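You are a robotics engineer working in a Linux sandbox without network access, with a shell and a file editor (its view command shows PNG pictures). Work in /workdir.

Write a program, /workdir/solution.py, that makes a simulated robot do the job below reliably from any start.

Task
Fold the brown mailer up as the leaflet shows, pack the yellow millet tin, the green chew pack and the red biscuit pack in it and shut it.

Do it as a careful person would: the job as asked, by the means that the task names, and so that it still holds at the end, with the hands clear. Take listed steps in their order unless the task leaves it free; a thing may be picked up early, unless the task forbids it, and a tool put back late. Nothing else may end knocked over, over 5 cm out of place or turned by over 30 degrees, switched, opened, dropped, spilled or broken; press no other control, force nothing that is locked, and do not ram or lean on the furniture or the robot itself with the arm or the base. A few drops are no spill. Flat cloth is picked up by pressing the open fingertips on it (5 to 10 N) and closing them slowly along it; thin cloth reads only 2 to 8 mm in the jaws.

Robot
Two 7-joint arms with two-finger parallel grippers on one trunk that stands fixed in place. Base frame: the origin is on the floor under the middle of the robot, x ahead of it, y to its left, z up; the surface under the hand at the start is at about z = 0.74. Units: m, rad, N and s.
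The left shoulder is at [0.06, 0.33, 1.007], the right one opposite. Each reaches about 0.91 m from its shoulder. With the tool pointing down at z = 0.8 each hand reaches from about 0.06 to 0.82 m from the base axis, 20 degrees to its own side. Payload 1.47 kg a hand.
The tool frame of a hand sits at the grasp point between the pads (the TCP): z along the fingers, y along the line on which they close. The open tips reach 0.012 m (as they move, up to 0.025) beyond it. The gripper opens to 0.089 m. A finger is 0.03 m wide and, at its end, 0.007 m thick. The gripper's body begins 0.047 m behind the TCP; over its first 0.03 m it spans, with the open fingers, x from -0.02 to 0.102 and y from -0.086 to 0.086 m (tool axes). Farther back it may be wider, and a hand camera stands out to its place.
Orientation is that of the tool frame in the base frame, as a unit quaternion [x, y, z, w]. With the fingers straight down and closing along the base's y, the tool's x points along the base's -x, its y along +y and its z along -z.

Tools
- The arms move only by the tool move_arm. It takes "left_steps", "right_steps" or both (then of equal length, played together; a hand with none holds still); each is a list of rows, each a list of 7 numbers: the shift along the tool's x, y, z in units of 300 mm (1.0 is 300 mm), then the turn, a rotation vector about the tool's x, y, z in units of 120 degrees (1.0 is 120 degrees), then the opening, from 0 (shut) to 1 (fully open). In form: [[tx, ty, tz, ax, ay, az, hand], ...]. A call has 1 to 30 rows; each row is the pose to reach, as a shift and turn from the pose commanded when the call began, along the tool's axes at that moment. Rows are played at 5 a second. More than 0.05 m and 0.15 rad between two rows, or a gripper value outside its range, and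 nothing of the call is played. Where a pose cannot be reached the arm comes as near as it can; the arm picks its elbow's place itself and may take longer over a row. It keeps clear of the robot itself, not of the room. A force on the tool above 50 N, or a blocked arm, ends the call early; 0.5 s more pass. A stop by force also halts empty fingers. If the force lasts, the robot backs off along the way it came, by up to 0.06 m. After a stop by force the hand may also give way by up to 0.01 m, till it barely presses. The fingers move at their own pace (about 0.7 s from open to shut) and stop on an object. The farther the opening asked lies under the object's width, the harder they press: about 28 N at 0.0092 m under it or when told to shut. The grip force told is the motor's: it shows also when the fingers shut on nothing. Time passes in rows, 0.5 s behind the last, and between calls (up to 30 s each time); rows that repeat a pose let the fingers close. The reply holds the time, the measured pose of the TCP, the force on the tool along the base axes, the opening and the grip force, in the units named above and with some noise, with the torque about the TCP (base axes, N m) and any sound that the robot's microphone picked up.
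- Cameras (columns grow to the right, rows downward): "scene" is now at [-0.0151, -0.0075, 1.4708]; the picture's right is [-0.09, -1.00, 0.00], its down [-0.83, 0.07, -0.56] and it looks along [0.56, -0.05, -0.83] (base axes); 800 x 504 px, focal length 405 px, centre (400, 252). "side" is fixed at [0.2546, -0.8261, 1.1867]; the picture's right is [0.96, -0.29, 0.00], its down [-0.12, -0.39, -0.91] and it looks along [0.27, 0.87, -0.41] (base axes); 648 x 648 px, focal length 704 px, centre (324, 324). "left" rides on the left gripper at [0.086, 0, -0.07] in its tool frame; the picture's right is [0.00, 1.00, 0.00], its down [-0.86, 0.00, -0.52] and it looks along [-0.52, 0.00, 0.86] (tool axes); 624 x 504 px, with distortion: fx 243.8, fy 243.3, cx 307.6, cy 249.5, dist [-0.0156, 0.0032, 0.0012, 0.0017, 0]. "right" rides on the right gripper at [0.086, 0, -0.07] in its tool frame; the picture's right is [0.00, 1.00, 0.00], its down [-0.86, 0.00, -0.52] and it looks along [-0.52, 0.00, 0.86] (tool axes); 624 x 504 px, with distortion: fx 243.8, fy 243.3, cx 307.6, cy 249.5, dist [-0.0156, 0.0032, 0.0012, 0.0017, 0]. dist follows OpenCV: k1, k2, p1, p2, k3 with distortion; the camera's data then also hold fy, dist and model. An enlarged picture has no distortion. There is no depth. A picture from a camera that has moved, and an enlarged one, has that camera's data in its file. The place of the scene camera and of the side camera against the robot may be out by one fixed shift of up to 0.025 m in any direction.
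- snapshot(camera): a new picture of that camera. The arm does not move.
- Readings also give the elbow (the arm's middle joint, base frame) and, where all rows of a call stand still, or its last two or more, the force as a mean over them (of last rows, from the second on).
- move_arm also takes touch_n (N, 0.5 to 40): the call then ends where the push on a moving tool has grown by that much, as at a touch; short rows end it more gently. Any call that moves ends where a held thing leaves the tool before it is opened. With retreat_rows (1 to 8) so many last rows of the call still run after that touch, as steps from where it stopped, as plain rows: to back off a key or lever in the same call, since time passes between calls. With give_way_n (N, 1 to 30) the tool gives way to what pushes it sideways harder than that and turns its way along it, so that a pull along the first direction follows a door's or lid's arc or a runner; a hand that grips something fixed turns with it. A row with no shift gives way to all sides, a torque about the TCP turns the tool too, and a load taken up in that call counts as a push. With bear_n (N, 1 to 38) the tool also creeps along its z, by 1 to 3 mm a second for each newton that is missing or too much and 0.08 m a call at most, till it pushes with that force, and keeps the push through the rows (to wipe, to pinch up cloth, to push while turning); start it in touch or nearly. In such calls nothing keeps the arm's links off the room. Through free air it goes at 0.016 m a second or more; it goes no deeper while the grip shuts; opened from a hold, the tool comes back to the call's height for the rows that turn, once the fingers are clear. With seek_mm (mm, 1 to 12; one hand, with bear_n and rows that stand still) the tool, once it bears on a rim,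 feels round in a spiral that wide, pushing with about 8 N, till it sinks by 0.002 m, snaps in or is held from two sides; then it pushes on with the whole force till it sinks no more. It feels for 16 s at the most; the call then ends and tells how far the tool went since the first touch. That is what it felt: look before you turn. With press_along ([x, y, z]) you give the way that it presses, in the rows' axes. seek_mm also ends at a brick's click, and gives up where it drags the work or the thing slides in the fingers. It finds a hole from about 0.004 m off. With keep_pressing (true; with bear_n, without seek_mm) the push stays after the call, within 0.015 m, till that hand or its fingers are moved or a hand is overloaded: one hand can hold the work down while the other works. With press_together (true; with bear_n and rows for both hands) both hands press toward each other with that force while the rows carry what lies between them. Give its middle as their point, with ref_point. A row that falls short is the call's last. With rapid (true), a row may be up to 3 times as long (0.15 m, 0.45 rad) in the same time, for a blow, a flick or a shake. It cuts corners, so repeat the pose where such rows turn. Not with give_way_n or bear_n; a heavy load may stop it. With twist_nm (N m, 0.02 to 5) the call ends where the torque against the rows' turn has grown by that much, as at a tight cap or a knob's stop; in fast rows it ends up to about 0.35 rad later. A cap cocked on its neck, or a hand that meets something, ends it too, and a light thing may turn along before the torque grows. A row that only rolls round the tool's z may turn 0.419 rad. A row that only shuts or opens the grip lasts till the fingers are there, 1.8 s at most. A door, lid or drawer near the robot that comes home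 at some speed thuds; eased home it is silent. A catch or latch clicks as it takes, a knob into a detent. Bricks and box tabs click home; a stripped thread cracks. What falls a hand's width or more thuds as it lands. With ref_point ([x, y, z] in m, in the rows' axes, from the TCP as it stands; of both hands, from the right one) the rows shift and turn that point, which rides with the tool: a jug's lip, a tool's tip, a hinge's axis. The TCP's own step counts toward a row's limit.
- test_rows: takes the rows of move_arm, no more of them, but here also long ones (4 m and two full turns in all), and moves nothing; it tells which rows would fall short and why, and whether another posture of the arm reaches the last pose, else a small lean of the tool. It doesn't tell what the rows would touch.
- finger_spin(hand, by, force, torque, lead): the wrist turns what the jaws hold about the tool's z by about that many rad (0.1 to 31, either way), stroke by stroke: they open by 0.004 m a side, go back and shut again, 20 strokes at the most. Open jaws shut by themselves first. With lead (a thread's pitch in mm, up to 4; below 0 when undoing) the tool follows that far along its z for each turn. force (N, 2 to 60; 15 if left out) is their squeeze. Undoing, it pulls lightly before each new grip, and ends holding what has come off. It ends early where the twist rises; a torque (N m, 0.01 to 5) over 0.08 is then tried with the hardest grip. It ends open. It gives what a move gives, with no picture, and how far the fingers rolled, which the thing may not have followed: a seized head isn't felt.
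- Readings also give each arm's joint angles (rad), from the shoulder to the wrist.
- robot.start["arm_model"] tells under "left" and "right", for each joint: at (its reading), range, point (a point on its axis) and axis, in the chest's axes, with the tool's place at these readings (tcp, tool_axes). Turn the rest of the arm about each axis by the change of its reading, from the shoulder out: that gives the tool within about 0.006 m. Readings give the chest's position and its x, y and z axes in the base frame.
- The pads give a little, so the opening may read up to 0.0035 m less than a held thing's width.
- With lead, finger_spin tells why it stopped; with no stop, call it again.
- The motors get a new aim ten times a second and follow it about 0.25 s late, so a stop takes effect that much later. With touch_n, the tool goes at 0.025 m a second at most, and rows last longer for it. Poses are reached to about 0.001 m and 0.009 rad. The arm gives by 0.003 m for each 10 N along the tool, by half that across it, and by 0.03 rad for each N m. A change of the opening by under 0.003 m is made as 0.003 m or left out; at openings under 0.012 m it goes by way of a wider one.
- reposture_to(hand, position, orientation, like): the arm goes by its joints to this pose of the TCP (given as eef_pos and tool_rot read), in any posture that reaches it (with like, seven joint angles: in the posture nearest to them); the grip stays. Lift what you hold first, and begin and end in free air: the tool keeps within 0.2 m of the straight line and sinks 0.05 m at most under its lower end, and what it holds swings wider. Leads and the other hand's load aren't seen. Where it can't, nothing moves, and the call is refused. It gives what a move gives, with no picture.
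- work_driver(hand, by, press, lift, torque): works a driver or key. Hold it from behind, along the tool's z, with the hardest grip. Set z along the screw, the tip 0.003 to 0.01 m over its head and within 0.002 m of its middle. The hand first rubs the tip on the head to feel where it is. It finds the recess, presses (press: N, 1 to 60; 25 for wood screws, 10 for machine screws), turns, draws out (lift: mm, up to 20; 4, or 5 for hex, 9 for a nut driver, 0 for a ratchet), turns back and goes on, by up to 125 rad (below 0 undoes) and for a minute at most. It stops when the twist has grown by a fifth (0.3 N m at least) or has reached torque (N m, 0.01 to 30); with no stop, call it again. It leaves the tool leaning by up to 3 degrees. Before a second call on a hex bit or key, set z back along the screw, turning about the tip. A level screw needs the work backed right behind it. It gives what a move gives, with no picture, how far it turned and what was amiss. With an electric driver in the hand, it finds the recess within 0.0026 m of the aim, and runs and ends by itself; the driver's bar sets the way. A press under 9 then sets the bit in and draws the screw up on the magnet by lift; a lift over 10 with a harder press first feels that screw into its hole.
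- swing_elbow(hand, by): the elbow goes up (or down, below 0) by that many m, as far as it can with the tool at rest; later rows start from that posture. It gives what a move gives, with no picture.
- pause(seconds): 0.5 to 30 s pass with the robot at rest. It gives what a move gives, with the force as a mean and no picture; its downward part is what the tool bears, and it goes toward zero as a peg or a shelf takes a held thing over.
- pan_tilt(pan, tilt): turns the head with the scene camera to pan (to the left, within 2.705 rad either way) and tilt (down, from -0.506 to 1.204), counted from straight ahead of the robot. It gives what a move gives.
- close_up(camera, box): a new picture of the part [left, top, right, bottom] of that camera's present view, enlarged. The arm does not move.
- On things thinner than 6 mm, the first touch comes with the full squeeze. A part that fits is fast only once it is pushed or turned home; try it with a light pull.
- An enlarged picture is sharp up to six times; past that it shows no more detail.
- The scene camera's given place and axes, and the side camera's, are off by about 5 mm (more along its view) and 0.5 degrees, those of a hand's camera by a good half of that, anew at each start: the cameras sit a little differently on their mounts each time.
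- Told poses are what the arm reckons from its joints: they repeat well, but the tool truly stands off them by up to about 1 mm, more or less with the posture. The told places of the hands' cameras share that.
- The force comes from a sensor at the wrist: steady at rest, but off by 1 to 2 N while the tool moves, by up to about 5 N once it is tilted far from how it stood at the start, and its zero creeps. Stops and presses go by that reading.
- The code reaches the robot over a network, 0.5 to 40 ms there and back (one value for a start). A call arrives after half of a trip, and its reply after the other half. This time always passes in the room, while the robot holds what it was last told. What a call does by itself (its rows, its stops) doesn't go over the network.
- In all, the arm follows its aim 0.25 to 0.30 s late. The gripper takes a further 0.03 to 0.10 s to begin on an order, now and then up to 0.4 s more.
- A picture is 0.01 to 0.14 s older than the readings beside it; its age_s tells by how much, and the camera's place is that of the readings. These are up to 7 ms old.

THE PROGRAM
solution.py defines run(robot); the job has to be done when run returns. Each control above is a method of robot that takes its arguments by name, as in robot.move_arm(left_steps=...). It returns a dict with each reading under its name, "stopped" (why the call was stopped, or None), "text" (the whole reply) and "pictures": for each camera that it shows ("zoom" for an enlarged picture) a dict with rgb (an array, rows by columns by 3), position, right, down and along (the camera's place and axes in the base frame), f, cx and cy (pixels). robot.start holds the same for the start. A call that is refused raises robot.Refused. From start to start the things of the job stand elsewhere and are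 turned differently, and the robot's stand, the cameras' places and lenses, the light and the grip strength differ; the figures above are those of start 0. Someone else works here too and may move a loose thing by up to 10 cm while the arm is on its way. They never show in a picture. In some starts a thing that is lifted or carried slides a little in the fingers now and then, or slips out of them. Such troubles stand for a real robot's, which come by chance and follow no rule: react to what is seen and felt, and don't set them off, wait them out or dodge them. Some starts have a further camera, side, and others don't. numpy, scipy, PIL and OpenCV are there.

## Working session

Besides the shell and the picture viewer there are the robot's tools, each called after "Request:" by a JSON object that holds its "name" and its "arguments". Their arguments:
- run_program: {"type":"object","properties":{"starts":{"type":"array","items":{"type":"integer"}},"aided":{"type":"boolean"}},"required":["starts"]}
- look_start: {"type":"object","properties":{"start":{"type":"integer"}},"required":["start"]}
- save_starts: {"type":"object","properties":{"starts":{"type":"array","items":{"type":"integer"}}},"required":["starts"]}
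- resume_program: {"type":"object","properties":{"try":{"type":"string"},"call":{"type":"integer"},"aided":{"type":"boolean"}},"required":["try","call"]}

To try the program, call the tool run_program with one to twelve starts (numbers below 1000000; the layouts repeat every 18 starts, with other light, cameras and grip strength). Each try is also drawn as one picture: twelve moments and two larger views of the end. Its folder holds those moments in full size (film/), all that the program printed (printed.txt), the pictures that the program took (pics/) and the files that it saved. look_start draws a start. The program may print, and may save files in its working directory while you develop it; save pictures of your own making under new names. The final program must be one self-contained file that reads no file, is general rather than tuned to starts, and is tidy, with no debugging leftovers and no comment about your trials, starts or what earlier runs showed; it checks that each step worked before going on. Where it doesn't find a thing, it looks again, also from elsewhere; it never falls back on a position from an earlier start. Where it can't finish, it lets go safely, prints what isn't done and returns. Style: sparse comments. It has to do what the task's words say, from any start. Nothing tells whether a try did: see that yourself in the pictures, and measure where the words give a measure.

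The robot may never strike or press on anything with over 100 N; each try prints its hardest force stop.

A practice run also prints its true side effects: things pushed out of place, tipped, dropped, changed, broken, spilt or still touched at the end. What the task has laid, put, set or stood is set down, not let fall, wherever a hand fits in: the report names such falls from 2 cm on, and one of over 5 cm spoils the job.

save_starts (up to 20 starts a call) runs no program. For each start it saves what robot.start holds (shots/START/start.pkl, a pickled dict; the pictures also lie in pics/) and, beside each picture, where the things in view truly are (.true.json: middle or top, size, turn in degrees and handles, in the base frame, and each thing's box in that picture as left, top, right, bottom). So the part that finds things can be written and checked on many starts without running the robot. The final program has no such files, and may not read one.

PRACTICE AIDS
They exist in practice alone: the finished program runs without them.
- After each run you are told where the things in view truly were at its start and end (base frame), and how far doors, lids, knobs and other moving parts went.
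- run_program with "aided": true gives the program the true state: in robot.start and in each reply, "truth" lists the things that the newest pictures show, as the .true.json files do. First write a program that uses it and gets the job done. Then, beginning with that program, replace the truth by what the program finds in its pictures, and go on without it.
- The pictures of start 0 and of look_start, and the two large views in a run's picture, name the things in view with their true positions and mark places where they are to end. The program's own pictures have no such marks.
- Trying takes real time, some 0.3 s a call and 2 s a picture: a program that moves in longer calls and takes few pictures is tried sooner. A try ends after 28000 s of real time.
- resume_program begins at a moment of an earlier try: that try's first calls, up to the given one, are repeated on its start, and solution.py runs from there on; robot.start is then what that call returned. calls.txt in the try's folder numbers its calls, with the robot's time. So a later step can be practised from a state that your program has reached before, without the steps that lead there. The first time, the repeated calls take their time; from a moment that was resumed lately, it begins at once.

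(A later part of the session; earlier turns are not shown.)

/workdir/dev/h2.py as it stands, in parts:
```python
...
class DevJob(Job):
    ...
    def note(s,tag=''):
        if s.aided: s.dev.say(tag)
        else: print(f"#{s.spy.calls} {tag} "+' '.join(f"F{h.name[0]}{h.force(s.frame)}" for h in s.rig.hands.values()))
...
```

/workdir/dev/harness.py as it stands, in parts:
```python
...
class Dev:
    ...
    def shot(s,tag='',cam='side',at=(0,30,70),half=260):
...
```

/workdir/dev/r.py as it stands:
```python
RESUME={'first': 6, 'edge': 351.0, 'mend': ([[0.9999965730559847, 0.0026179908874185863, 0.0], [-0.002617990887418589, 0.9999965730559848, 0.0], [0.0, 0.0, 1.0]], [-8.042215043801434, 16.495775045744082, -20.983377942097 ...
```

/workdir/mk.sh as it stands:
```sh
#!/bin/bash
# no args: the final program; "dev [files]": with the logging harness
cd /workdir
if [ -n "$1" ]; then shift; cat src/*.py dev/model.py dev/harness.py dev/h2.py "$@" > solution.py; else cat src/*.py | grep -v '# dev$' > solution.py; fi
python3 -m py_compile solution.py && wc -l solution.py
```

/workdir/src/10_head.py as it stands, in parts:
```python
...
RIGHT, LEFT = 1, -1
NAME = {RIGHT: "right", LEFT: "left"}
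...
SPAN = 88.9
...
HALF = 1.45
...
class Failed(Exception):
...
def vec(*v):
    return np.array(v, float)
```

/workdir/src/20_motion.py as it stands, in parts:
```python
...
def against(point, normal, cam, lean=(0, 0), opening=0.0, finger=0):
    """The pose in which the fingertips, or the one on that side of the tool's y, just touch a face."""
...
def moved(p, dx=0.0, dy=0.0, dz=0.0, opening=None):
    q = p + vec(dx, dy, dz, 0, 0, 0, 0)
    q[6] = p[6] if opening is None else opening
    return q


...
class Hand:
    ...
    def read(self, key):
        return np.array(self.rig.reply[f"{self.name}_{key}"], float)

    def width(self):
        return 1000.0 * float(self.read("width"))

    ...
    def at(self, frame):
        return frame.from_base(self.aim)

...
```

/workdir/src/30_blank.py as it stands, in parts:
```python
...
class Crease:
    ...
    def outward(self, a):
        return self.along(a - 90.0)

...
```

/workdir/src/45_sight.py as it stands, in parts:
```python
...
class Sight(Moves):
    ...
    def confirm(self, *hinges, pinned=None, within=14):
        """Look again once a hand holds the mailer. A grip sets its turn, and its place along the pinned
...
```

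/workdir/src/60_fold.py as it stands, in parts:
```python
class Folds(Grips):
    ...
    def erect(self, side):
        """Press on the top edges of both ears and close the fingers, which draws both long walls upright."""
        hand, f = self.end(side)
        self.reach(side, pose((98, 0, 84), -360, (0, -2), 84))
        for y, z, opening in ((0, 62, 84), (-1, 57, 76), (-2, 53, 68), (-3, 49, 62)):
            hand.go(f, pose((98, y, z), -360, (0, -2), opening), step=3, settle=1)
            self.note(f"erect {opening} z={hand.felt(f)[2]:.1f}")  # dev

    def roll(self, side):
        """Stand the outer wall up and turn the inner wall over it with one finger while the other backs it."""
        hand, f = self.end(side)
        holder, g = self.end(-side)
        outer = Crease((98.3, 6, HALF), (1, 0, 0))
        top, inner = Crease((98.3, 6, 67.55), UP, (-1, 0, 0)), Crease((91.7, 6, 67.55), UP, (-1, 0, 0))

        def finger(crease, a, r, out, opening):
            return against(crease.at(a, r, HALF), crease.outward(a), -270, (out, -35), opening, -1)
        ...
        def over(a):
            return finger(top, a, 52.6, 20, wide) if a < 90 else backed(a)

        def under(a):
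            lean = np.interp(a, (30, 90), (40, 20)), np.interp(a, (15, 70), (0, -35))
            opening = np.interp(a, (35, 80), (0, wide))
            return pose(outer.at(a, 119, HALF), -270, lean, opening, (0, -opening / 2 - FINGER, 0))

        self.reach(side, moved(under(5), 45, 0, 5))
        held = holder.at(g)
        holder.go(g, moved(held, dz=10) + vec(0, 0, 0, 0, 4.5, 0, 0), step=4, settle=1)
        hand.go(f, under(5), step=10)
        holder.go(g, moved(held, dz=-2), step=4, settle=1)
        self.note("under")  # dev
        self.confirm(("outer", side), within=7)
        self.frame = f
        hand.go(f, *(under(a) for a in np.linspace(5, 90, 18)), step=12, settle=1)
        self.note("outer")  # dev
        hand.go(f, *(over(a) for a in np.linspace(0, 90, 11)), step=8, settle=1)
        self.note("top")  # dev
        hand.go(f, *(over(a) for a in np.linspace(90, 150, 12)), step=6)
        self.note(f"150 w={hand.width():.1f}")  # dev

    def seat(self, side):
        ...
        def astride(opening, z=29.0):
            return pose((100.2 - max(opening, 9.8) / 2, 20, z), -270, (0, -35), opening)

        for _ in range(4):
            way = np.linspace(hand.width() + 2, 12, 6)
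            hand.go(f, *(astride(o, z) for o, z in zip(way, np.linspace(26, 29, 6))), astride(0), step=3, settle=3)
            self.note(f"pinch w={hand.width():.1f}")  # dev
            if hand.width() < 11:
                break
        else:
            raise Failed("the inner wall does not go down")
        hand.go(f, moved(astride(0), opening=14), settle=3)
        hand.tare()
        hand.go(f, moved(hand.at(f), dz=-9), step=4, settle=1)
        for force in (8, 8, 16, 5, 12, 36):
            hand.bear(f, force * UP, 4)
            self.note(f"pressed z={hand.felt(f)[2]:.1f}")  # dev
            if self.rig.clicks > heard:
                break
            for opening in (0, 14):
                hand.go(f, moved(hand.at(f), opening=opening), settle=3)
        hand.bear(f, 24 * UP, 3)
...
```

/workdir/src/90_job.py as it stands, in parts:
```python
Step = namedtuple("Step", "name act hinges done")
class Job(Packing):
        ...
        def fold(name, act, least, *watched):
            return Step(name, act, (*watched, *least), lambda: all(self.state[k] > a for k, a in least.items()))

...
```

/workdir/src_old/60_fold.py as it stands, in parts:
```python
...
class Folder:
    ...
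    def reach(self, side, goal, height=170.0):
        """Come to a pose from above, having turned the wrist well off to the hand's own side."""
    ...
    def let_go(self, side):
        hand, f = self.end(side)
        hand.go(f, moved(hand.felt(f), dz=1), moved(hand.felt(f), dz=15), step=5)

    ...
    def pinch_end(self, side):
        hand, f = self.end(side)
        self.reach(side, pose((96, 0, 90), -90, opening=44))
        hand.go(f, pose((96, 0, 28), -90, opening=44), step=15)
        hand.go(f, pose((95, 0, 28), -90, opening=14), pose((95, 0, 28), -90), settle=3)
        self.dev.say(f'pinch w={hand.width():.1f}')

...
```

```bash
cd /workdir; cat src/80_goods* src/90_job*; cat dev/i2.py dev/res.py dev/h2.py
```

```text
class Packing(Lid):
    def take(self, name):
        """Pick up one of the goods by its long sides, or, if it lies far off, with the hand leaning back."""
        for _ in range(6):
            x, y, yaw = self.goods[name]
            side = RIGHT if y < 0 else LEFT
            hand, home = self.home(side)
            if self.rig.hands[-side].aim[2] < TABLE + 200:
                self.park(-side)
            spot = home.local(vec(x, y, TABLE + 5))
            arm = spot[:2] - SHOULDER
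            length, width = GOODS[name].size
            back = np.degrees(np.arctan2(-arm[1], -arm[0]))
            cam = back if GOODS[name].round else home.heading(yaw - home.yaw)
            far = np.linalg.norm(arm) > 680
            if far and abs(cos(cam - back)) < 0.7:
                cam, width = cam + 90, length
            cam = -150 - (-150 - cam) % 180
            lean = 25 * np.sign(cos(cam - back)) * vec(cos(cam), sin(cam)) if far else (0, 0)
            grasp = pose(spot + 4 * far * UP, cam, lean, min(width + 36, SPAN))
            self.reach(side, moved(grasp, dz=65), 90, home)
            aim, again = hand.aim, self.find(name, hand)
            if hand.aim is not aim or np.hypot(again[0] - x, again[1] - y) > 15 or abs(sin(again[2] - yaw)) > 0.2:
                continue
            grasp[:2] = home.local(vec(*again[:2], 0))[:2]
            if hand.go(home, moved(grasp, dz=22), step=20) and hand.go(home, grasp, step=5, touch_n=6):
                for size in (width, THICK):
                    hand.go(home, moved(grasp, opening=size + 6), moved(grasp, opening=size - 4), settle=4)
                    self.note(f"took {name} w={hand.width():.1f} grip={hand.read('finger_force')}")  # dev
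                    if hand.grips():
                        break
                if hand.grips() and hand.width() < size + 4:
                    hand.load = name
                    hand.go(home, moved(hand.at(home), dz=26), step=10, settle=1)
                    self.check_load(hand)
                    return hand, home
            hand.go(home, moved(hand.at(home), opening=grasp[6]), moved(grasp, dz=65), step=15)
        raise Failed(f"could not take the {name}")

    @staticmethod
    def check_load(hand):
        if not hand.grips():
            raise Failed(f"the {hand.load} slipped out of the fingers")

    def put(self, hand, f, goal, play):
        """Lower what the hand holds until it stands, and open the fingers by some play."""
        if hand.go(f, moved(goal, dz=5), step=5, touch_n=4):
            hand.go(f, moved(goal, dz=-6), step=2, touch_n=3)
        self.check_load(hand)
        self.note(f"put dz={hand.felt(f)[2] - goal[2]:.1f} w={hand.width():.1f}")  # dev
        if hand.felt(f)[2] > goal[2] + 38:
            return False
        hand.load = None
        free = moved(hand.felt(f), opening=min(hand.width() + play, SPAN))
        hand.go(f, free, settle=3)
        hand.go(f, moved(free, *-25 * attitude(*free[3:6])[:, 2]), moved(free, dz=90), step=15)
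        return True

    def in_the_way(self, x, y):
        """Whether a thing there would be met by the blank or the fingers, or lies at the end of the arm's reach."""
        start, goal = self.frame.world(MIDDLE)[:2], vec(self.edge + 150, 0)
        t = np.clip((vec(x, y) - start) @ (goal - start) / max(np.sum((goal - start) ** 2), 1), 0, 1)
        swept = np.linalg.norm(vec(x, y) - start - t * (goal - start)) < 305
        return swept or abs(y) < 325 or np.hypot(x - 60, abs(y) - 330) > 680

    def set_aside(self, hand, home):
        """Lay what the hand has just taken on the nearest free spot out of the way."""
        name = hand.load
        x, y, yaw = self.goods[name]
        others = [place[:2] for other, place in self.goods.items() if other != name]
        spots = [(u, np.sign(y) * v) for u in np.arange(max(self.edge + 60, 400), min(self.edge + 400, 680), 20)
                 for v in np.arange(340, 520, 20)]
        spots = [s for s in spots if not self.in_the_way(s[0], s[1] - 12 * np.sign(y))
                 and all(np.hypot(s[0] - u, s[1] - v) > 115 for u, v in others) and self.bare(*s)]
        if not spots:
            raise Failed(f"no room for the {name}")
        spot = min(spots, key=lambda s: np.hypot(s[0] - x, s[1] - y))
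        goal = hand.at(home)
        goal[:2] = home.local(vec(*spot, 0))[:2]
        hand.go(home, goal, step=25)
        self.put(hand, home, moved(goal, dz=-26), 24)
        self.goods[name] = (*spot, yaw)

    def nudge(self, side, x, y, dx, dy, lean):
        """Slide one of the goods under the shut fingertips."""
        hand, f = self.end(side)
        spot = against((x, y, THICK), UP, -100, (lean, -5 - 0.45 * np.clip(y + dy, 0, 50)))
        self.reach(side, moved(spot, dz=75), 100)
        if not hand.go(f, moved(spot, dz=-6), step=4, touch_n=3) and hand.felt(f)[2] < 62:
            hand.bear(f, 4 * UP, 3)
            self.note(f"nudge {x:.0f} {y:.0f} by {dx:.0f} {dy:.0f} z={hand.felt(f)[2]:.1f}")  # dev
            hand.go(f, moved(hand.at(f), dx, dy), step=4, settle=1, touch_n=15)
            self.note("nudged")  # dev
        hand.go(f, moved(hand.at(f), dz=70))

    def fetch(self, name):
        """Take one of the goods with the hand upright, having brought it to where the hand has room for that."""
        for _ in range(5):
            x, y, _ = self.frame.local(vec(*self.find(name)[:2], 0))
            if abs(x) < 215 and abs(y) < 170:
                side = RIGHT if x > 0 else LEFT
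                self.nudge(side, abs(x), y, 255 - abs(x), 0, 20)
                self.park(side)
                continue
            hand, home = self.take(name)
            if np.hypot(*hand.aim[4:6]) < 5:
                return hand, home
            self.set_aside(hand, home)
        raise Failed(f"could not get at the {name}")

    def pack(self, name):
        """The outer two go in with the hand tilted, as its knuckles would else stand on the side wall."""
        hand, home = self.fetch(name)
        opening, x = hand.aim[6], hand.side * GOODS[name].slot
        tilt = -18 * np.sign(x) * (abs(x) > 20)
        hand.go(home, pose((275, -10, 32), np.clip(hand.at(home)[3], -300, -150), opening=opening), step=25)
        self.check_load(hand)
        f = self.frame.of(hand.side)
        hand.go(f, pose((250, -20, 32), -120, opening=opening), pose((190, -20, 88), -105, opening=opening), step=25)
        self.inject(hand, f)  # dev
        for _ in range(3):
            hand.go(f, pose((x, -12, 88), -90, opening=opening), step=25, settle=1)
            self.check_load(hand)
            self.look(still=True)
            y = -self.held_off(hand, f)
            f = self.frame.of(hand.side)
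            height = 2 * HALF + 5 * cos(tilt) + hand.width() / 2 * abs(sin(tilt))
            goal = pose((x, y, height), -90, (tilt, -3 - 0.45 * max(y, 0)), opening)
            hand.go(f, moved(goal, dz=76), step=15, settle=1)
            if self.put(hand, f, goal, 8):
                self.goods[name] = (*f.world((x, 0, 0))[:2], f.yaw)
                return self.park(hand.side, -120)
            hand.go(f, moved(goal, dz=76), step=15)
        raise Failed(f"the {name} does not go into the box")

    def packed(self, name):
        x, y, _ = self.frame.local(vec(*self.find(name)[:2], 0))
        return abs(x) < 92 and abs(y) < 58

    def crowding(self, room):
        """The places of the goods that are nearer than this to a side wall or the front wall, and their ways out."""
        for name, (x, y, yaw) in self.packing.items():
            half = vec(*GOODS[name].size) / 2
            wide, deep = half if GOODS[name].round else np.abs(rz(yaw)[:2, :2]) @ half
            side, front = 90.2 - abs(x) - wide, 54.8 + y - deep
            if min(side, front) < room:
                yield x, y, -np.sign(x) * max(0, 14 - side), max(0, 14 - front)

    def clear_walls(self):
        """The wings and the flap come down along the walls, so nothing may lie close to them."""
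        for _ in range(6):
            self.reach(RIGHT, pose((0, 0, 190), -90, (0, -3)), 190)
            self.packing = self.contents(self.rig.hands[RIGHT])
            way = next(self.crowding(8), None)
            if way is None:
                break
            x, y, dx, dy = way
            self.nudge(RIGHT, x, np.clip(y, -28, 10), dx, dy, -18 * np.clip(x / 60, -1, 1))
        self.park(RIGHT, -270)

    def put_back(self, hand):
        """Set what a hand still holds down where it came from."""
        name, home = hand.load, self.home(hand.side)[1]
        p = hand.at(home)
        goal = pose(home.local(vec(*self.goods[name][:2], TABLE + 5)), np.clip(p[3], -300, -150), opening=p[6])
        if np.linalg.norm((p - goal)[:2]) > 30:
            height = 88 if p[0] < 190 else p[2]
            hand.go(home, moved(p, dz=height - p[2]), moved(goal, dz=height - 5), moved(goal, dz=26), step=20)
        else:
            goal = moved(p, dz=5 - p[2])
        self.put(hand, home, goal, 24)


Step = namedtuple("Step", "name act hinges done")


class Job(Packing):
    def clear_table(self):
        for _ in range(6):
            strays = [name for name in GOODS if self.in_the_way(*self.find(name)[:2])]
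            if not strays:
                return
            self.set_aside(*self.take(max(strays, key=lambda name: abs(self.goods[name][1]))))

    def line_up(self):
        """Bring the blank square to the table's edge, with its front wall overhanging."""
        for _ in range(16):
            spin, middle = wrap(-90 - self.frame.yaw), self.frame.world(MIDDLE)[:2]
            depth = min(self.edge + 147, 520) if abs(spin) < 46 else self.edge + 190
            shift = vec(depth, -np.interp(self.edge, (300, 400), (0, 40))) - middle
            self.note(f"line {shift} {spin:.1f}")  # dev
            if abs(spin) < 3 and abs(shift[0]) < 5 and abs(shift[1]) < 15:
                return
            if middle[0] > self.edge + 215 and abs(spin) > 30:
                spin = 0
            self.drag(1.15 * shift, np.clip(1.4 * spin, -55, 55))
            self.look()
        raise Failed("the blank does not follow the fingers")

    def raise_front(self):
        self.line_up()
        self.park(RIGHT, -270)
        self.hold(LEFT, 0, 8, 20, (25, 10))
        self.confirm()
        self.lift_front(RIGHT)
        self.park(RIGHT, -379)
        self.let_go(LEFT)

    def raise_back(self):
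        self.hold(LEFT, 0, 0, 18, (20, -25), height=0)
        self.confirm()
        self.lift_back(RIGHT)
        self.park(RIGHT)
        self.let_go(LEFT)

    def crease_walls(self):
        self.hold(LEFT, 185, 0, 20, opening=88)
        for wall, sense in (("back", 1), ("front", -1)):
            self.confirm("back", "front")
            if self.state[wall] < 68:
                self.overfold(RIGHT, sense)
                self.park(RIGHT, -360 if sense > 0 else -270)
        self.let_go(LEFT)
        self.park(LEFT, -180)

    def fold_ears(self, side):
        hand, f = self.end(-side)
        self.grip_front(-side, -180)
        self.frame = Frame(min(500, self.edge + 240), 0)
        hand.go(self.frame.of(-side), hand.at(f), step=10, settle=1)
        self.confirm("back", pinned=1)
        for ear, sense in (("back ear", 1), ("front ear", -1)):
            if self.state[ear, side] < 76:
                self.fold_ear(side, sense)
        self.park(side, -180 if side == RIGHT else -360)
        if side == LEFT:
            hand.go(self.frame.of(-side), self.on_front(62, -180), step=8, settle=1)
        self.release(-side)
        self.park(-side, -270 if side == RIGHT else -90)

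    def roll_side(self, side):
        if side == LEFT:
            self.erect(side)
        self.pinch_end(-side)
        if side == LEFT:
            self.let_go(side)
        self.park(side, -270)
        self.confirm("back", "front", pinned=0)
        self.roll(side)
        self.seat(side)
        self.park(side, -90 if side == LEFT else -270)
        self.release(-side)
        if self.locked(side) and self.locked(-side):
            self.fixed.update(front=89.5, back=89.5)
            self.tamp(-side)
        self.park(-side, -270)

    def locked(self, side):
        return ("inner", side) in self.fixed

    def fold_wings(self, side):
        self.grip_front(-side, -360)
        self.confirm(pinned=1)
        if self.state["wing", side] < 78:
            self.fold_wing(side)
        if side == LEFT and self.state["flap"] < 30:
            self.fold_flap(side)
        self.park(side, -360 if side == RIGHT else -270)
        self.release(-side)
        self.park(-side, -270 if side == RIGHT else -360)

    def shut(self):
        self.tuck(RIGHT)
        self.press_lid(RIGHT)
        self.park(RIGHT)
        self.state.update(lid=90.0, flap=90.0)

    def steps(self):
        def fold(name, act, least, *watched):
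            return Step(name, act, (*watched, *least), lambda: all(self.state[k] > a for k, a in least.items()))

        yield Step("making room", self.clear_table, (), lambda: not any(self.in_the_way(*g[:2]) for g in self.goods.values()))
        yield fold("raising the front wall", self.raise_front, {"front": 25})
        yield fold("raising the back wall", self.raise_back, {"back": 25})
        yield fold("creasing the long walls", self.crease_walls, {"back": 55, "front": 55})
        for s in (RIGHT, LEFT):
            ears = {("back ear", s): 72, ("front ear", s): 72}
            yield fold(f"folding the {NAME[s]} ears", partial(self.fold_ears, s), ears, "back", "front")
        for s in (LEFT, RIGHT):
            hinges = "back", "front", ("outer", s), ("top", s), ("inner", s)
            yield Step(f"rolling the {NAME[s]} wall", partial(self.roll_side, s), hinges, partial(self.locked, s))
        for name in GOODS:
            yield Step(f"packing the {name}", partial(self.pack, name), (), partial(self.packed, name))
        yield Step("moving the goods off the walls", self.clear_walls, (), lambda: not any(self.crowding(5)))
        yield fold("folding the right wing", partial(self.fold_wings, RIGHT), {("wing", RIGHT): 75})
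        yield fold("folding the left wing and the flap", partial(self.fold_wings, LEFT), {"flap": 25, ("wing", LEFT): 75})
        yield fold("shutting the lid", self.shut, {"lid": 82, "flap": 75})

    def back_off(self):
        """Let go of everything, the working hand first, and draw both hands away."""
        for side in 2 * [self.rig.busy, -self.rig.busy]:
            hand = self.rig.hands[side]
            with suppress(Failed, self.rig.robot.Refused):
                if hand.load and hand.grips():
                    self.put_back(hand)
                self.fallen.add(hand.load)
                hand.load = None
                if hand.aim[2] < TABLE + 200:
                    pinching = hand.grips() and hand.width() > 1.5
                    self.release(side, min(hand.width() + 20, SPAN) if pinching else hand.aim[6])
                self.park(side)

    def attempt(self, step, before):
        """Do a step and look whether it worked."""
        try:
            step.act()
            self.look(*step.hinges)
        except (Failed, self.rig.robot.Refused) as trouble:
            print(f"{step.name}: {trouble}")
            self.failed()  # dev
            self.back_off()
            self.look(*dict.fromkeys(step.hinges + before.hinges))
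        return step.done()

    def work(self):
        steps, at, tries = list(self.steps()), 0, Counter()
        try:
            self.survey()
            at = self.first  # dev
            while at < len(steps):
                step, before = steps[at], steps[max(at - 1, 0)]
                tries[at] += 1
                if tries[at] > 5:
                    raise Failed(f"{step.name} does not work")
                self.begin(step)  # dev
                if self.attempt(step, before):
                    at += 1
                elif at > 1 and not before.done():
                    at -= 1
        except (Failed, self.rig.robot.Refused) as trouble:
            self.back_off()
            print(f"Stopped, as {trouble}. Not done: {', '.join(step.name for step in steps[at:])}.")
        else:
            print("The mailer is folded, packed and shut.")


def run(robot):
    Job(Rig(robot)).work()
N=Counter()
_go=Hand.go
def go(s,f,*p,**k):
    if N['skip']==1 and k.get('step')==4 and len(p)==1: N['skip']=2; return True
    return _go(s,f,*p,**k)
Hand.go=go
_roll=DevJob.roll
def roll(s,side):
    N['roll']+=1
    if N['roll']==1: N['skip']=1
    _roll(s,side)
DevJob.roll=roll
_seat=DevJob.seat
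def seat(s,side):
    N['seat',side]+=1
    if N['seat',side]==1 and side==RIGHT: raise Failed('injected')
    _seat(s,side)
DevJob.seat=seat
_back=DevJob.back_off
def back(s):
    _back(s); s.note('CHECK backed'); s.dev.shot('backed','scene',half=200)
DevJob.back_off=back
_steps=DevJob.steps
DevJob.steps=lambda s:list(_steps(s))[:8]
# res.py RUN STEP [nth]: writes dev/r.py so that a resumed run starts at that step; prints the call
import sys
L=[l for l in open(f'/workdir/runs/{sys.argv[1]}/log.txt') if l.startswith(f'#BEGIN {sys.argv[2]} ')][int(sys.argv[3]) if len(sys.argv)>3 else 0]
open('/workdir/dev/r.py','w').write('RESUME='+L[L.index('{'):]); print(L[:L.index('{')])

import builtins, json
_log=open('log.txt','w'); RESUME=None
def print(*a,show=False):
    builtins.print(*a,file=_log,flush=True)
    s=str(a[0]) if a else ''
    if show or not s.startswith(('#','  >>','   ')): builtins.print(*a)
class DevJob(Job):
    first=0; shown=0; n=0; stage='survey'; t0=0
    def note(s,tag=''):
        if s.aided: s.dev.say(tag)
        else: print(f"#{s.spy.calls} {tag} "+' '.join(f"F{h.name[0]}{h.force(s.frame)}" for h in s.rig.hands.values()))
    def keep(s,view,tag,**k):
        cv2.imwrite(f'v{s.n:03d}.jpg',view.rgb[...,::-1],[cv2.IMWRITE_JPEG_QUALITY,96])
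        s.data.append(dict(tag=tag,pic=dict(position=view.place/1000,right=view.axes[0],down=view.axes[1],along=view.axes[2],f=view.f,cx=view.centre[0]+.5,cy=view.centre[1]+.5),
            hidden=cv2.imencode('.png',view.hidden)[1],edge=s.edge,call=s.spy.calls,th=dict(s.spy.th),ang=dict(s.spy.ang),**k)); s.n+=1
        pickle.dump(s.data,open('views.pkl','wb'))
    def saw(s,m,st,hinges):
        out=f"look v{s.n} {m.agreement(st):.2f} at {st['x']:.0f},{st['y']:.0f},{st['yaw']:.0f}"; bad=m.agreement(st)<0.85; T=None
        if s.aided:
            t=s.spy.frame(); e=t.local(Match.frame(st).origin)[:2]; dy=wrap(st['yaw']-t.yaw); T=(*t.origin[:2],t.yaw)
            A=[(k,a) for k,a in s.spy.ang.items() if k in s.spy.fresh and abs(st[k]-a)>(6 if k in hinges else 12)]
            out+=f" err{e}/{dy:.1f} "+' '.join(f"{short(k)}={st[k]:.0f}/{a:.0f}" for k,a in A); bad|=bool(A) or np.abs(e).max()>5 or abs(dy)>2.5
        print(f"#{s.spy.calls} {out} | "+' '.join(f"{short(k)}={st[k]:.0f}" for k in hinges),show=bad and s.shown<4); s.shown+=bad
        s.keep(m.view,s.stage,before=dict(m.before),state=dict(st),hinges=hinges,frame=T)
    def found(s,name,f,view):
        out=f"#{s.spy.calls} find v{s.n} {name} {None if f is None else vec(*f)}"; bad=False
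        if s.aided and f is not None:
            t=s.spy.th[name]; e=vec(*f[:2])-1000*np.array(t['centre'][:2]); out+=f" err{e}"; bad=np.abs(e).max()>20
        print(out,show=bad); s.keep(view,'find '+name,found=f)
    def inside(s,spots,view):
        out=f"#{s.spy.calls} inside v{s.n}"; bad=len(spots)<3
        for n,p in spots.items():
            out+=f" {n[:3]}{vec(*p)}"
            if s.aided: e=vec(*p[:2])-s.spy.frame().local(1000*np.array(s.spy.th[n]['centre']))[:2]; out+=f"e{e}"; bad|=np.abs(e).max()>4
        print(out,show=bad); s.keep(view,'inside',found=spots)
    def held(s,hand,f,off):
        e=off-(f.local(1000*np.array(s.spy.th[hand.load]['centre']))[1]-hand.felt(f)[1]) if s.aided else 0
        print(f"#{s.spy.calls} held off {off:.1f} err {e:.1f}",show=abs(e)>6 or abs(off)>6)
    def inject(s,*a): pass
    def failed(s):
        s.note('CHECK failed'); s.dev.shot('fail '+s.stage[:14],'scene')
        if 'side' in s.spy.start.get('pictures',{}): s.dev.shot('fail','side')
    def begin(s,step):
        s.note('CHECK'); s.stage=step.name; i=[t.name for t in s.steps()].index(step.name)
        builtins.print(f"{i}@{s.spy.calls}",end=' ')
        print('#BEGIN',i,s.spy.calls,step.name,repr(dict(first=i,edge=float(s.edge),mend=(s.mend[0].tolist(),s.mend[1].tolist()),state={k:round(float(v),2) for k,v in s.state.items()},fixed=s.fixed,goods={k:[round(float(a),1) for a in g] for k,g in s.goods.items()})))
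    def survey(s):
        if not RESUME: return super().survey()
        for k,v in RESUME.items(): setattr(s,k,v)
        s.mend=tuple(np.array(a) for a in s.mend); s.set_backdrop(s.snapshot('scene')); s.edge=RESUME['edge']
        m=Match(s.backdrop,s.state); blank=cv2.dilate(m.shape(m.outlines(s.state)),np.ones((9,9)))
        s.clutter=cv2.dilate(np.float32(s.backdrop.card>blank),np.ones((5,5)))
def make(robot,cls=None):
    spy=Spy(robot); spy.last=robot.start; j=(cls or DevJob)(Rig(spy)); j.spy=spy; j.aided='truth' in robot.start; j.dev=Dev(j); j.data=[]
    if j.aided and 'brown mailer' not in spy.th: spy.snapshot(camera='scene')
    return j
def run(robot):
    j=make(robot); j.work(); j.note('CHECK end')
    if j.aided:
        f=j.spy.frame(); print('END',j.spy.calls,' '.join(f"{short(k)}={v:.0f}" for k,v in j.spy.ang.items() if abs(v-90)>3),[f.local(1000*np.array(j.spy.th[n]['centre'])) for n in GOODS])
```

```bash
cd /workdir; ls runs | tail -30 | tr '\n' ' '; echo; grep -h -E "^#[0-9]+ (outer|top|150)" runs/062*/log.txt | cut -c1-150 | head -12; echo; for t in outer; do grep -h -E "^#[0-9]+ $t" runs/058*/log.txt | cut -c1-110 ; done
```

```text
055_start14 055_start5 055_start9 056_start181 056_start184 056_start185 056_start187 056_start188 056_start190 056_start192 056_start193 056_start194 056_start197 057_start185 058_start200 058_start201 058_start202 058_start203 058_start204 058_start205 058_start206 058_start207 058_start208 058_start209 058_start210 058_start211 059_start181 060_start181 061_start181 062_start181 
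#18 outer d[-0.8 -0.2]/0.1  Fr[ 0.4 -1.3  6. ]
#19 top d[-0.9 -0.1]/0.0  Fr[ 0.5 -1.5  6.5]
#20 150 w=34.4 d[-1.  -0.3]/-0.3 LbE=87 Fr[ 0.1 -0.6  4.8] !aa4
#81 outer d[-1.3  0.4]/0.4 LfE=90 LbE=89 Louter=89 Fr[ 0.3 -0.5  4.1] !r:body-lid2,body-flap3,body-Rwing1
#82 top d[-1.   0.1]/0.4 Linner=21 Ltop=68 Louter=90 Fr[ 0.8 -0.5  5.2] Fl[-3.4 -0.1  3.8] !r:body-lid1,body-flap3,body-Rwing1
#83 150 w=34.4 d[0.3 1.4]/-0.2 Linner=84 RfE=91 Ltop=65 RbE=91 Fr[ 1.7 -1.   5.3] Fl[-1.6 -1.3  2.7] !aa6 !r:body-lid2,body-flap3,body-Rwing1
#126 outer d[ 0.5 -0.8]/-0.1 RfE=89 Router=88 Fl[-0.1  0.3  3.7] !l:body-lid0,body-flap2,body-Lwing0
#127 top d[-0.5 -0.7]/-0.1 Rinner=10 Rtop=80 RbE=90 Router=90 Fr[ 0.8 -0.8  1.2] Fl[-0.7  1.9  1. ] !l:body-lid0,body-flap1,body-Lwing0
#129 150 w=34.0 d[0.2 1.2]/0.5 Rinner=50 Rtop=99 Fr[ 1.  -1.4  1.1] Fl[-1.3  0.8  5.3] !aa4 !l:body-lid0,body-flap1,body-Lwing0
#150 outer d[0.8 0. ]/-0.2  Fl[ 0.1 -3.5  7.6] !l:body-lid0,body-flap1,body-Lwing0
#151 top d[-2.2 -0.6]/-0.3 Rinner=30 RfE=106 Rtop=84 RbE=102 Router=56 Fr[5.9 2.8 8.4] Fl[-3.4 -0.6  5.8] !l:body-lid0,body-flap2,body-Lwing0
#152 150 w=42.0 d[-1.5 -1.6]/-0.5 Rinner=41 RfE=102 Rtop=74 RbE=99 Fr[-2.8 -2.9 13.5] Fl[-2.5 -1.5  7.7] !aa4 !r:cam-lid0,cam-flap3,cam-Rwing2,link-Ri

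#245 outer d[-0.8  0.6]/-0.1 Louter=89 LfE=89 LbE=89 Fr[ 0.3 -0.1  3.8]
#274 outer d[1.2 0.4]/-0.1 Router=88 RfE=89 Fr[ 0.8 -0.2 -0.6] Fl[-0.7 -0.1  4.9]
#249 outer d[-0.1 -0.4]/-0.3 LbE=89 Louter=88 LfE=89 Fr[ 0.6 -0.1  4.6] Fl[-0.5  0.3  0.9]
#278 outer d[ 0.7 -0.2]/0.2 Router=88 RfE=89 Fl[-0.9  0.   3.9]
#252 outer d[ 0.1 -1.2]/0.1 Louter=88 LfE=89 LbE=89 Fr[0.3 0.3 3.8]
#279 outer d[ 1.3 -0.7]/0.1 RfE=89 Router=89 Fl[-0.2  0.5  3.8]
#232 outer d[-0.1 -0.2]/0.4 Louter=88 LbE=89 LfE=89 Fr[ 0.2 -0.   3.8] Fl[-0.6 -0.1 -1.1]
#260 outer d[1.5 1. ]/-0.2 RfE=89 Router=89 Fl[-0.8 -0.7  5.5]
#225 outer d[-0.7 -0.5]/0.2 LfE=89 Louter=89 LbE=89 Fr[-0.  -0.4  3.6]
#254 outer d[0.5 1.4]/0.3 Router=88 RfE=89 Fl[0.1 0.6 3.8]
#279 outer d[-1.3 -3.7]/0.3 Louter=88 LfE=89 LbE=89 Fr[ 0.4 -0.   3.8] Fl[-0.8 -1.1  1.5]
#306 outer d[-0.5 -0.2]/0.2 RfE=89 Router=88 Fr[1.2 0.7 0.3] Fl[-0.2 -0.9  4.7]
#237 outer d[ 0.3 -1.8]/0.3 Louter=88 LfE=89 LbE=89 Fr[ 0.1 -0.2  3.8] Fl[-0.9  0.5 -0.6]
#265 outer d[2.1 0.4]/0.1 RfE=89 Router=89 Fr[ 1.1 -0.  -0.8] Fl[-0.2 -0.1  4. ] !l:body-Lwing4
#256 outer d[-0.3 -2.2]/0.3 LbE=89 Louter=88 LfE=89 Fr[-0.4  0.2  4. ]
#283 outer d[ 0.5 -0.5]/0.2 Router=88 RfE=89 Fr[-0.3  1.1  0. ] Fl[-0.8  0.6  3.8]
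#221 outer d[-1.4 -1. ]/0.2 Louter=88 LbE=89 LfE=89 Fr[0.6 0.2 4.2] Fl[-0.5  1.  -1.2]
#249 outer d[-0.3  1.3]/-0.0 RfE=89 Router=88 Fl[-0.  -0.9  4.6]
#255 outer d[-0.5 -1.4]/0.2 LbE=89 Louter=88 LfE=89 Fr[ 0.1 -0.1  4.3] Fl[-1.   0.6  0. ]
#283 outer d[ 0.6 -1.1]/0.0 RfE=89 Router=88 Fl[-0.6 -0.3  3.6]
#259 outer d[-0.2 -2.2]/0.2 Louter=89 LfE=89 LbE=89 Fr[ 0.4 -0.8  2.6]
#286 outer d[ 1.7 -0.5]/-0.1 Router=89 Fl[-0.  -0.8  4.1]
#242 outer d[-0.3 -2.1]/0.3 Louter=88 LbE=89 LfE=89 Fr[ 0.1 -0.4  3.8] Fl[-0.9  0.5 -0.4]
#272 outer d[ 0.1 -0.4]/0.2 Router=88 RfE=89 Fr[-0.5  1.5 -2.8] Fl[-0.3 -0.3  3.8]
```

```bash
cd /workdir; python3 - <<'E'
import re
p='src/60_fold.py'; s=open(p).read()
old=s[s.index("        self.reach(side, moved(under(5), 45, 0, 5))"):s.index("        hand.go(f, *(over(a) for a in np.linspace(90, 150, 12))")]
new='''        def astride(a, opening):
            lean = np.interp(a, (38, 90), (55, 20)), np.interp(a, (50, 90), (0, -35))
            return against(outer.at(a, 50, HALF), outer.outward(a), -270, lean, opening, 1)

        if side in self.curled:
            self.reach(side, moved(astride(36, SPAN), 55, 0, 40))
            hand.go(f, astride(36, SPAN), astride(52, SPAN), *(astride(a, wide) for a in np.linspace(58, 90, 6)), step=8)
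            self.note("astride")  # dev
        else:
            self.reach(side, moved(under(5), 45, 0, 5))
            held = holder.at(g)
            holder.go(g, moved(held, dz=10) + vec(0, 0, 0, 0, 4.5, 0, 0), step=4, settle=1)
            hand.go(f, under(5), step=10)
            holder.go(g, moved(held, dz=-2), step=4, settle=1)
            self.note("under")  # dev
            self.confirm(("outer", side), within=7)
            self.frame = f
            hand.go(f, *(under(a) for a in np.linspace(5, 90, 18)), step=12, settle=1)
            self.note("outer")  # dev
            hand.go(f, *(over(a) for a in np.linspace(0, 90, 11)), step=8, settle=1)
            self.note("top")  # dev
'''
s=s.replace(old,new)
s=s.replace('''            raise Failed("the inner wall does not go down")
''','''            raise Failed("the inner wall does not go down")
        if hand.width() < 7:
            raise Failed("the side wall did not come up")
''')
open(p,'w').write(s)
p='src/90_job.py'; s=open(p).read()
s=s.replace('''        if side == LEFT:
            self.erect(side)
        self.pinch_end(-side)
        if side == LEFT:
            self.let_go(side)
''','''        first = side == LEFT and not self.curled(side)
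        if first:
            self.erect(side)
        self.pinch_end(-side)
        if first:
            self.let_go(side)
''')
open(p,'w').write(s)
p='src/60_fold.py'; s=open(p).read()
s=s.replace("if side in self.curled:","if self.curled(side):")
s=s.replace('''    def roll(self, side):''','''    def curled(self, side):
        """Whether a side wall that is not locked has been rolled before and has sprung back."""
        return self.state["outer", side] > 35

    def roll(self, side):''')
open(p,'w').write(s)
E
cat > dev/i2.py <<'E'
N=Counter()
_go=Hand.go
def go(s,f,*p,**k):
    if N['skip']==1 and k.get('step')==4 and len(p)==1: N['skip']=2; return True
    return _go(s,f,*p,**k)
Hand.go=go
_roll=DevJob.roll
def roll(s,side):
    N['roll']+=1
    if N['roll']==1: N['skip']=1
    _roll(s,side)
DevJob.roll=roll
_seat=DevJob.seat
def seat(s,side):
    N['seat',side]+=1
    if N['seat',side]==1+(side==LEFT): raise Failed('injected')
    _seat(s,side)
DevJob.seat=seat
_back=DevJob.back_off
def back(s):
    _back(s); s.note('CHECK backed'); s.dev.shot('backed','scene',half=200)
DevJob.back_off=back
_steps=DevJob.steps
DevJob.steps=lambda s:list(_steps(s))[:8]
E
python3 dev/res.py 056_start181 6; ./mk.sh dev dev/r.py dev/i2.py
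```

```text
#BEGIN 6 229 rolling the left wall 
1728 solution.py
```

Request:
{"name": "resume_program", "arguments": {"try": "056_start181", "call": 229, "aided": true}}

```text
start 181: the program ran to its end; ended at 864 s after 196 calls; force stops 0; side effects: none; picture: runs/063_start181/film.png
truly, at the start (base frame, m): brown mailer middle [0.512, -0.081, 0.741], turned -59.0 degrees; yellow millet tin middle [0.528, 0.185, 0.748], turned 78.0 degrees; brown mailer inside top [0.516, -0.079, 0.743], turned -59.0 degrees; green chew pack middle [0.645, -0.358, 0.748], turned 148.0 degrees; red biscuit pack middle [0.742, -0.332, 0.748], turned -37.0 degrees; brown mailer left wall top middle [0.426, 0.063, 0.741], turned to 0.0 degrees (shut 90.0, open 0.0); brown mailer left inner wall middle [0.408, 0.094, 0.741], turned to 0.0 degrees (shut 90.0, open 0.0); brown mailer left outer wall middle [0.445, 0.032, 0.741], turned to -0.0 degrees (shut 90.0, open 0.0); brown mailer left back ear middle [0.527, 0.067, 0.741], turned to 0.0 degrees (shut 90.0, open 0.0); brown mailer left front ear middle [0.375, -0.023, 0.741], turned to -0.0 degrees (shut 90.0, open 0.0); brown mailer left lid wing middle [0.608, 0.106, 0.741], turned to 0.0 degrees (shut 90.0, open 0.0); brown mailer back wall middle [0.589, -0.035, 0.741], turned to -0.0 degrees (shut 90.0, open 0.0); brown mailer front wall middle [0.436, -0.127, 0.741], turned to 0.0 degrees (shut 90.0, open 0.0); brown mailer lid middle [0.665, 0.01, 0.741], turned to -0.0 degrees (shut 90.0, open 0.0); brown mailer right front ear middle [0.498, -0.229, 0.741], turned to -0.0 degrees (shut 90.0, open 0.0); brown mailer tuck flap middle [0.737, 0.053, 0.741], turned to -0.0 degrees (shut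 90.0, open 0.0)
truly, at the end (base frame, m): brown mailer middle [0.501, -0.003, 0.741], turned -90.0 degrees; yellow millet tin middle [0.529, 0.34, 0.748], turned 78.0 degrees; brown mailer inside top [0.505, -0.003, 0.743], turned -90.0 degrees; green chew pack middle [0.645, -0.358, 0.748], turned 148.0 degrees; red biscuit pack middle [0.671, -0.479, 0.748], turned -37.0 degrees; brown mailer left inner wall middle [0.502, 0.116, 0.825], turned to 40.9 degrees (shut 90.0, open 0.0); brown mailer left wall top middle [0.502, 0.137, 0.797], turned to 36.9 degrees (shut 90.0, open 0.0); brown mailer right lid wing middle [0.603, -0.115, 0.854], turned to 0.9 degrees (shut 90.0, open 0.0); brown mailer left lid wing middle [0.605, 0.108, 0.853], turned to -0.1 degrees (shut 90.0, open 0.0); brown mailer right inner wall middle [0.5, -0.206, 0.742], turned to -0.0 degrees (shut 90.0, open 0.0); brown mailer right front ear middle [0.452, -0.099, 0.781], turned to 87.3 degrees (shut 90.0, open 0.0); brown mailer left front ear middle [0.453, 0.093, 0.781], turned to 88.0 degrees (shut 90.0, open 0.0); brown mailer left outer wall middle [0.502, 0.116, 0.767], turned to 51.4 degrees (shut 90.0, open 0.0); brown mailer right wall top middle [0.5, -0.171, 0.742], turned to 0.0 degrees (shut 90.0, open 0.0); brown mailer right back ear middle [0.546, -0.101, 0.78], turned to 83.3 degrees (shut 90.0, open 0.0); brown mailer left back ear middle [0.547, 0.095, 0.78], turned to 83.6 degrees (shut 90.0, open 0.0)
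truly, parts that move: brown mailer left wall top turns from 90 (shut) to 0 (open) degrees: 0 at the start, -0.5 to 70.2 on the way, 36.9 at the end; brown mailer left inner wall turns from 90 (shut) to 0 (open) degrees: 0 at the start, 0 to 78.9 on the way, 40.9 at the end; brown mailer left outer wall turns from 90 (shut) to 0 (open) degrees: -0 at the start, -0 to 91.1 on the way, 51.4 at the end; brown mailer left back ear turns from 90 (shut) to 0 (open) degrees: 0 at the start, 0 to 95.4 on the way, 83.6 at the end; brown mailer left front ear turns from 90 (shut) to 0 (open) degrees: -0 at the start, -0 to 114.5 on the way, 88 at the end; brown mailer left lid wing turns from 90 (shut) to 0 (open) degrees: 0 at the start, -0.1 to 1 on the way, -0.1 at the end; brown mailer back wall turns from 90 (shut) to 0 (open) degrees: -0 at the start, -0 to 87.5 on the way, 67.9 at the end; brown mailer front wall turns from 90 (shut) to 0 (open) degrees: 0 at the start, 0 to 92.4 on the way, 63 at the end
6@1 rolling the left wall: the side wall did not come up
6@32 rolling the left wall: injected
#67 look v5 0.83 at 503,0,-89 err[ 0.6 -0.1]/0.3 Linner=0/42 LfE=27/88 Ltop=0/39 Louter=78/51 | back=75 front=81 Louter=78 Ltop=0 Linner=0 LbE=78 LfE=27
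5@67 #74 look v6 0.87 at 500,1,-89 err[ 0.3 -0.1]/0.4 Linner=0/42 LfE=27/88 | back=69
#87 look v7 0.87 at 501,-5,-90 err[ 1.1 -1.1]/0.1 Linner=0/42 LfE=36/88 Ltop=0/38 Louter=78/51 | back=66 front=63 LbE=72 LfE=36
5@87 #94 look v8 0.88 at 500,1,-90 err[ 0.  -0.6]/-0.2 Linner=0/42 LfE=36/88 Louter=78/51 | back=66
5@114 5@141 5@168 Stopped, as folding the left ears does not work. Not done: folding the left ears, rolling the left wall, rolling the right wall.
END 196 Rwing=1 Lwing=-0 Rinner=-0 Linner=41 Rtop=0 Ltop=37 RbE=83 LbE=84 Router=0 Louter=51 back=68 front=63 lid=-1 flap=0 [array([354.9, 143.5,   8. ]), array([475.9, 169.5,   8. ]), array([-343.1,   27.5,    8. ])]
```

```bash
cd /workdir; python3 - <<'E'
p='src/90_job.py'; s=open(p).read()
s=s.replace('''            ears = {("back ear", s): 72, ("front ear", s): 72}
            yield fold(f"folding the {NAME[s]} ears", partial(self.fold_ears, s), ears, "back", "front")
''','''            hinges = "back", "front", ("back ear", s), ("front ear", s)
            yield Step(f"folding the {NAME[s]} ears", partial(self.fold_ears, s), hinges, partial(self.ears_in, s))
''')
s=s.replace('''    def roll_side(self, side):''','''    def ears_in(self, side):
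        return self.curled(side) or min(self.state["back ear", side], self.state["front ear", side]) > 72

    def roll_side(self, side):''')
open(p,'w').write(s)
E
./mk.sh dev dev/r.py dev/i2.py; grep -v "^  " runs/063_start181/log.txt | sed -n 1,60p | cut -c1-170
```

```text
1731 solution.py
#1 CHECK d[-0.4 -0.7]/-0.3 Rwing=1 RfE=88 LfE=88 RbE=84 LbE=84
#BEGIN 6 1 rolling the left wall {'first': 6, 'edge': 351.0, 'mend': ([[0.9999965730559847, 0.0026179908874185863, 0.0], [-0.002617990887418589, 0.9999965730559848, 0.0],
#3 erect 84 z=65.6 d[-0.2 -1. ]/-0.4 back=71 front=71 Fl[-0.9  0.3  6.3]
#4 erect 76 z=60.4 d[-0.2 -1. ]/-0.4 LfE=89 LbE=85 back=81 front=79 lid=-2 Fl[0.1 0.1 6.3] !l:link-Lwing0
#5 erect 68 z=58.3 d[-0.2 -1. ]/-0.4 back=83 front=82 lid=-3 Fl[-0.5  0.2  8.1] !l:link-lid4,link-Lwing0
#6 erect 62 z=54.6 d[-0.2 -1. ]/-0.4 LbE=86 back=85 front=88 lid=-5 Fl[-0.8  0.5  9.1] !l:link-lid3,link-Lwing0
#9 pinch w=3.2 d[-0.3 -0.9]/-0.3 RfE=90 RbE=90 Fr[0.2 1.  0. ] Fl[-0.3  0.6  8.7] !l:link-lid3,link-Lwing0
#13 look v0 0.97 at 502,0,-90 err[0.1 0.8]/0.3  | back=84 front=87
#16 under d[-0.7 -0.3]/-0.2 LfE=88 LbE=84 lid=-2 Fr[0.3 0.6 3. ]
#17 look v1 0.97 at 503,-0,-90 err[0.4 0.6]/0.3  | Louter=0
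#18 outer d[-0.6 -0.3]/-0.2  Fr[-0.3  0.9  2.3]
#19 top d[-0.8 -0.2]/0.0  Fr[ 0.8 -1.8  6.5]
#20 150 w=35.2 d[-0.9 -0.1]/-0.0 LbE=87 Fr[0.2 0.7 3.1] !aa4
#21 pinch w=2.9 d[-0.5  0.4]/-0.3 LfE=90 LbE=90 Fr[ 0.8 -0.7  5.8] !aa16 !l:link-LfE4
rolling the left wall: the side wall did not come up
#21 CHECK failed d[-0.5  0.4]/-0.3 RfE=90 LfE=90 RbE=90 LbE=90 back=85 front=88 Fr[ 0.8 -0.7  5.8] !aa16 !l:link-LfE4
#30 CHECK backed d[-1.1 -0.5]/-0.3 RfE=88 LfE=88 RbE=84 LbE=84 back=78 front=80
#32 look v2 0.89 at 503,-0,-90 err[1.1 0.5]/0.3  | back=75 front=81 Louter=0 Ltop=3 Linner=0 LbE=87 LfE=90
#32 CHECK d[-1.1 -0.5]/-0.3 RfE=88 LfE=88 RbE=84 LbE=84 back=78 front=80
#BEGIN 6 32 rolling the left wall {'first': 6, 'edge': 351.0, 'mend': ([[0.9999904807207344, 0.0043633092847465684, 0.0], [-0.00436330928474657, 0.9999904807207345, 0.0],
#36 erect 84 z=65.6 d[-0.9 -0.1]/0.0 front=85 Fl[-1.2  0.   6.1] !l:link-lid4,link-Lwing2
#37 erect 76 z=63.7 d[-0.7 -0.1]/0.0 LfE=90 LbE=85 back=82 front=91 lid=-4 Fl[-0.8  0.6 10.3] !l:link-lid3,link-Lwing0
#38 erect 68 z=62.9 d[-0.7 -0.1]/0.0 back=85 front=92 lid=-8 Fl[-2.2 -1.4 16.2] !l:link-lid3,link-Lwing0
#39 erect 62 z=62.7 d[-0.7 -0.1]/0.0 LbE=86 back=87 Fl[-3.3 -3.7 21.6] !l:link-lid2,link-Lwing0
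#42 pinch w=3.2 d[-0.3  0.1]/-0.0 RfE=90 RbE=90 lid=-10 Fr[ 2.8 -2.4  3.2] Fl[-2.5 -3.4 21.1] !l:link-lid3,link-Lwing0
#47 look v3 0.98 at 504,-1,-90 err[0.8 1. ]/0.4  | back=87 front=93
#51 under d[-0.6 -0.6]/0.0 Linner=5 LfE=88 Ltop=6 LbE=84 Louter=11 lid=-1 Fr[ 1.  -0.3  3.5]
#52 look v4 0.96 at 504,-0,-89 err[0.9 0.9]/0.3  | Louter=12
#53 outer d[-0.2 -0.9]/-0.0 LfE=90 LbE=89 Louter=89 Fr[0.4 1.4 2.3]
#54 top d[ 1.4 -0.6]/-0.0 Linner=21 Ltop=70 Louter=90 Fr[ 3.3 -0.6  6.1] Fl[0. 0. 1.]
#56 150 w=35.2 d[0.8 1.1]/-0.6 Linner=79 RfE=91 RbE=91 Fr[ 2.  -1.   5.5] Fl[0.5 0.3 2. ] !aa3
rolling the left wall: injected
#56 CHECK failed d[0.8 1.1]/-0.6 Linner=79 RfE=91 LfE=90 Ltop=70 RbE=91 LbE=90 Louter=90 back=88 front=92 Fr[ 2.  -1.   5.5] Fl[0.5 0.3 2. ] !aa3
#65 CHECK backed d[-1.1 -0.9]/0.7 Linner=42 RfE=88 LfE=88 Ltop=39 RbE=84 LbE=84 Louter=51 back=78 front=80
#67 look v5 0.83 at 503,0,-89 err[ 0.6 -0.1]/0.3 Linner=0/42 LfE=27/88 Ltop=0/39 Louter=78/51 | back=75 front=81 Louter=78 Ltop=0 Linner=0 LbE=78 LfE=27
#67 CHECK d[-0.6  0.1]/-0.3 Linner=42 RfE=88 LfE=88 Ltop=39 RbE=84 LbE=84 Louter=51 back=78 front=80
#BEGIN 5 67 folding the left ears {'first': 5, 'edge': 351.0, 'mend': ([[0.9999904807207344, 0.0043633092847465684, 0.0], [-0.00436330928474657, 0.9999904807207345, 0.0],
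#72 pinch w=2.9 d[-0.6  0.4]/0.1 back=76 front=90
#74 look v6 0.87 at 500,1,-89 err[ 0.3 -0.1]/0.4 Linner=0/42 LfE=27/88 | back=69
#76 at d[-0.2  0.6]/0.2 back=73
#77 90 d[1.8 1.6]/-0.2 LfE=90 LbE=93 Louter=90 Fr[2.6 0.9 0.4] Fl[-3.2 -1.   0.8]
#78 top d[24.2 -2.4]/-0.3 LfE=114 Ltop=38 LbE=95 Fr[28.5 -8.2  9.5] Fl[-33.1   9.7   2.9]
#79 free d[5.4 0.2]/0.4 tilt1 LfE=88 LbE=84 Router=1 Louter=52
#87 look v7 0.87 at 501,-5,-90 err[ 1.1 -1.1]/0.1 Linner=0/42 LfE=36/88 Ltop=0/38 Louter=78/51 | back=66 front=63 LbE=72 LfE=36
#87 CHECK d[-1.1  1.1]/-0.1 Linner=42 RfE=88 LfE=88 Ltop=38 RbE=84 LbE=84 Router=0 Louter=51 back=71 front=63
#BEGIN 5 87 folding the left ears {'first': 5, 'edge': 351.0, 'mend': ([[0.9998899589753324, 0.014834754474138798, 0.0], [-0.014834754474138798, 0.9998899589753325, 0.0],
#92 pinch w=2.9 d[-0.8  0. ]/0.2 front=90 Fr[0.3 0.3 1.9]
#94 look v8 0.88 at 500,1,-90 err[ 0.  -0.6]/-0.2 Linner=0/42 LfE=36/88 Louter=78/51 | back=66
#98 at d[-0.2  0.4]/0.2 back=70 Fr[-0.4  0.3  1.9]
#99 90 d[0.8 0.2]/0.0 LfE=90 LbE=94 Louter=90 Fr[ 2.2 -1.2  4.8] Fl[-3.7  1.6 -0.1]
#100 top d[28.8 12. ]/-14.2 tilt1 LfE=112 LbE=95 Fr[19.2 -2.5 10. ] Fl[-19.1   4.6  -2.5]
#101 free d[3.  0.2]/0.0 LfE=88 LbE=84 Louter=52 Fr[ 1.8 -0.4  3.5]
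#103 at d[2.5 0.2]/0.0  Fr[ 1.2 -0.3  2.9]
#104 90 d[2.8 0.6]/-0.2 LfE=90 LbE=91 Louter=89 Fr[1.1 0.2 2.7] Fl[-2.9 -0.5  0.5]
#105 top d[20.8 -4.6]/0.9 LfE=113 LbE=95 Louter=91 front=91 Fr[ 28.2 -11.1  12.8] Fl[-32.   12.9  -2.5]
#106 free d[4.5 0.4]/0.2 tilt1 LfE=88 LbE=84 Router=1 Louter=52 front=90
#114 look v9 0.88 at 500,-2,-90 err[ 1.4 -1.2]/0.0 Linner=0/41 LfE=36/88 Ltop=0/38 LbE=75/84 Louter=78/51 | back=63 front=63 LbE=75 LfE=36
#114 CHECK d[-1.4  1.2]/0.0 Linner=41 RfE=88 LfE=88 Ltop=38 RbE=84 LbE=84 Router=0 Louter=51 back=69 front=63
#BEGIN 5 114 folding the left ears {'first': 5, 'edge': 351.0, 'mend': ([[0.9998899589753324, 0.014834754474138798, 0.0], [-0.014834754474138798, 0.9998899589753325, 0.0]
#119 pinch w=2.9 d[-1.5  1.1]/0.2 front=90 Fr[ 0.6 -0.1  2.5]
```

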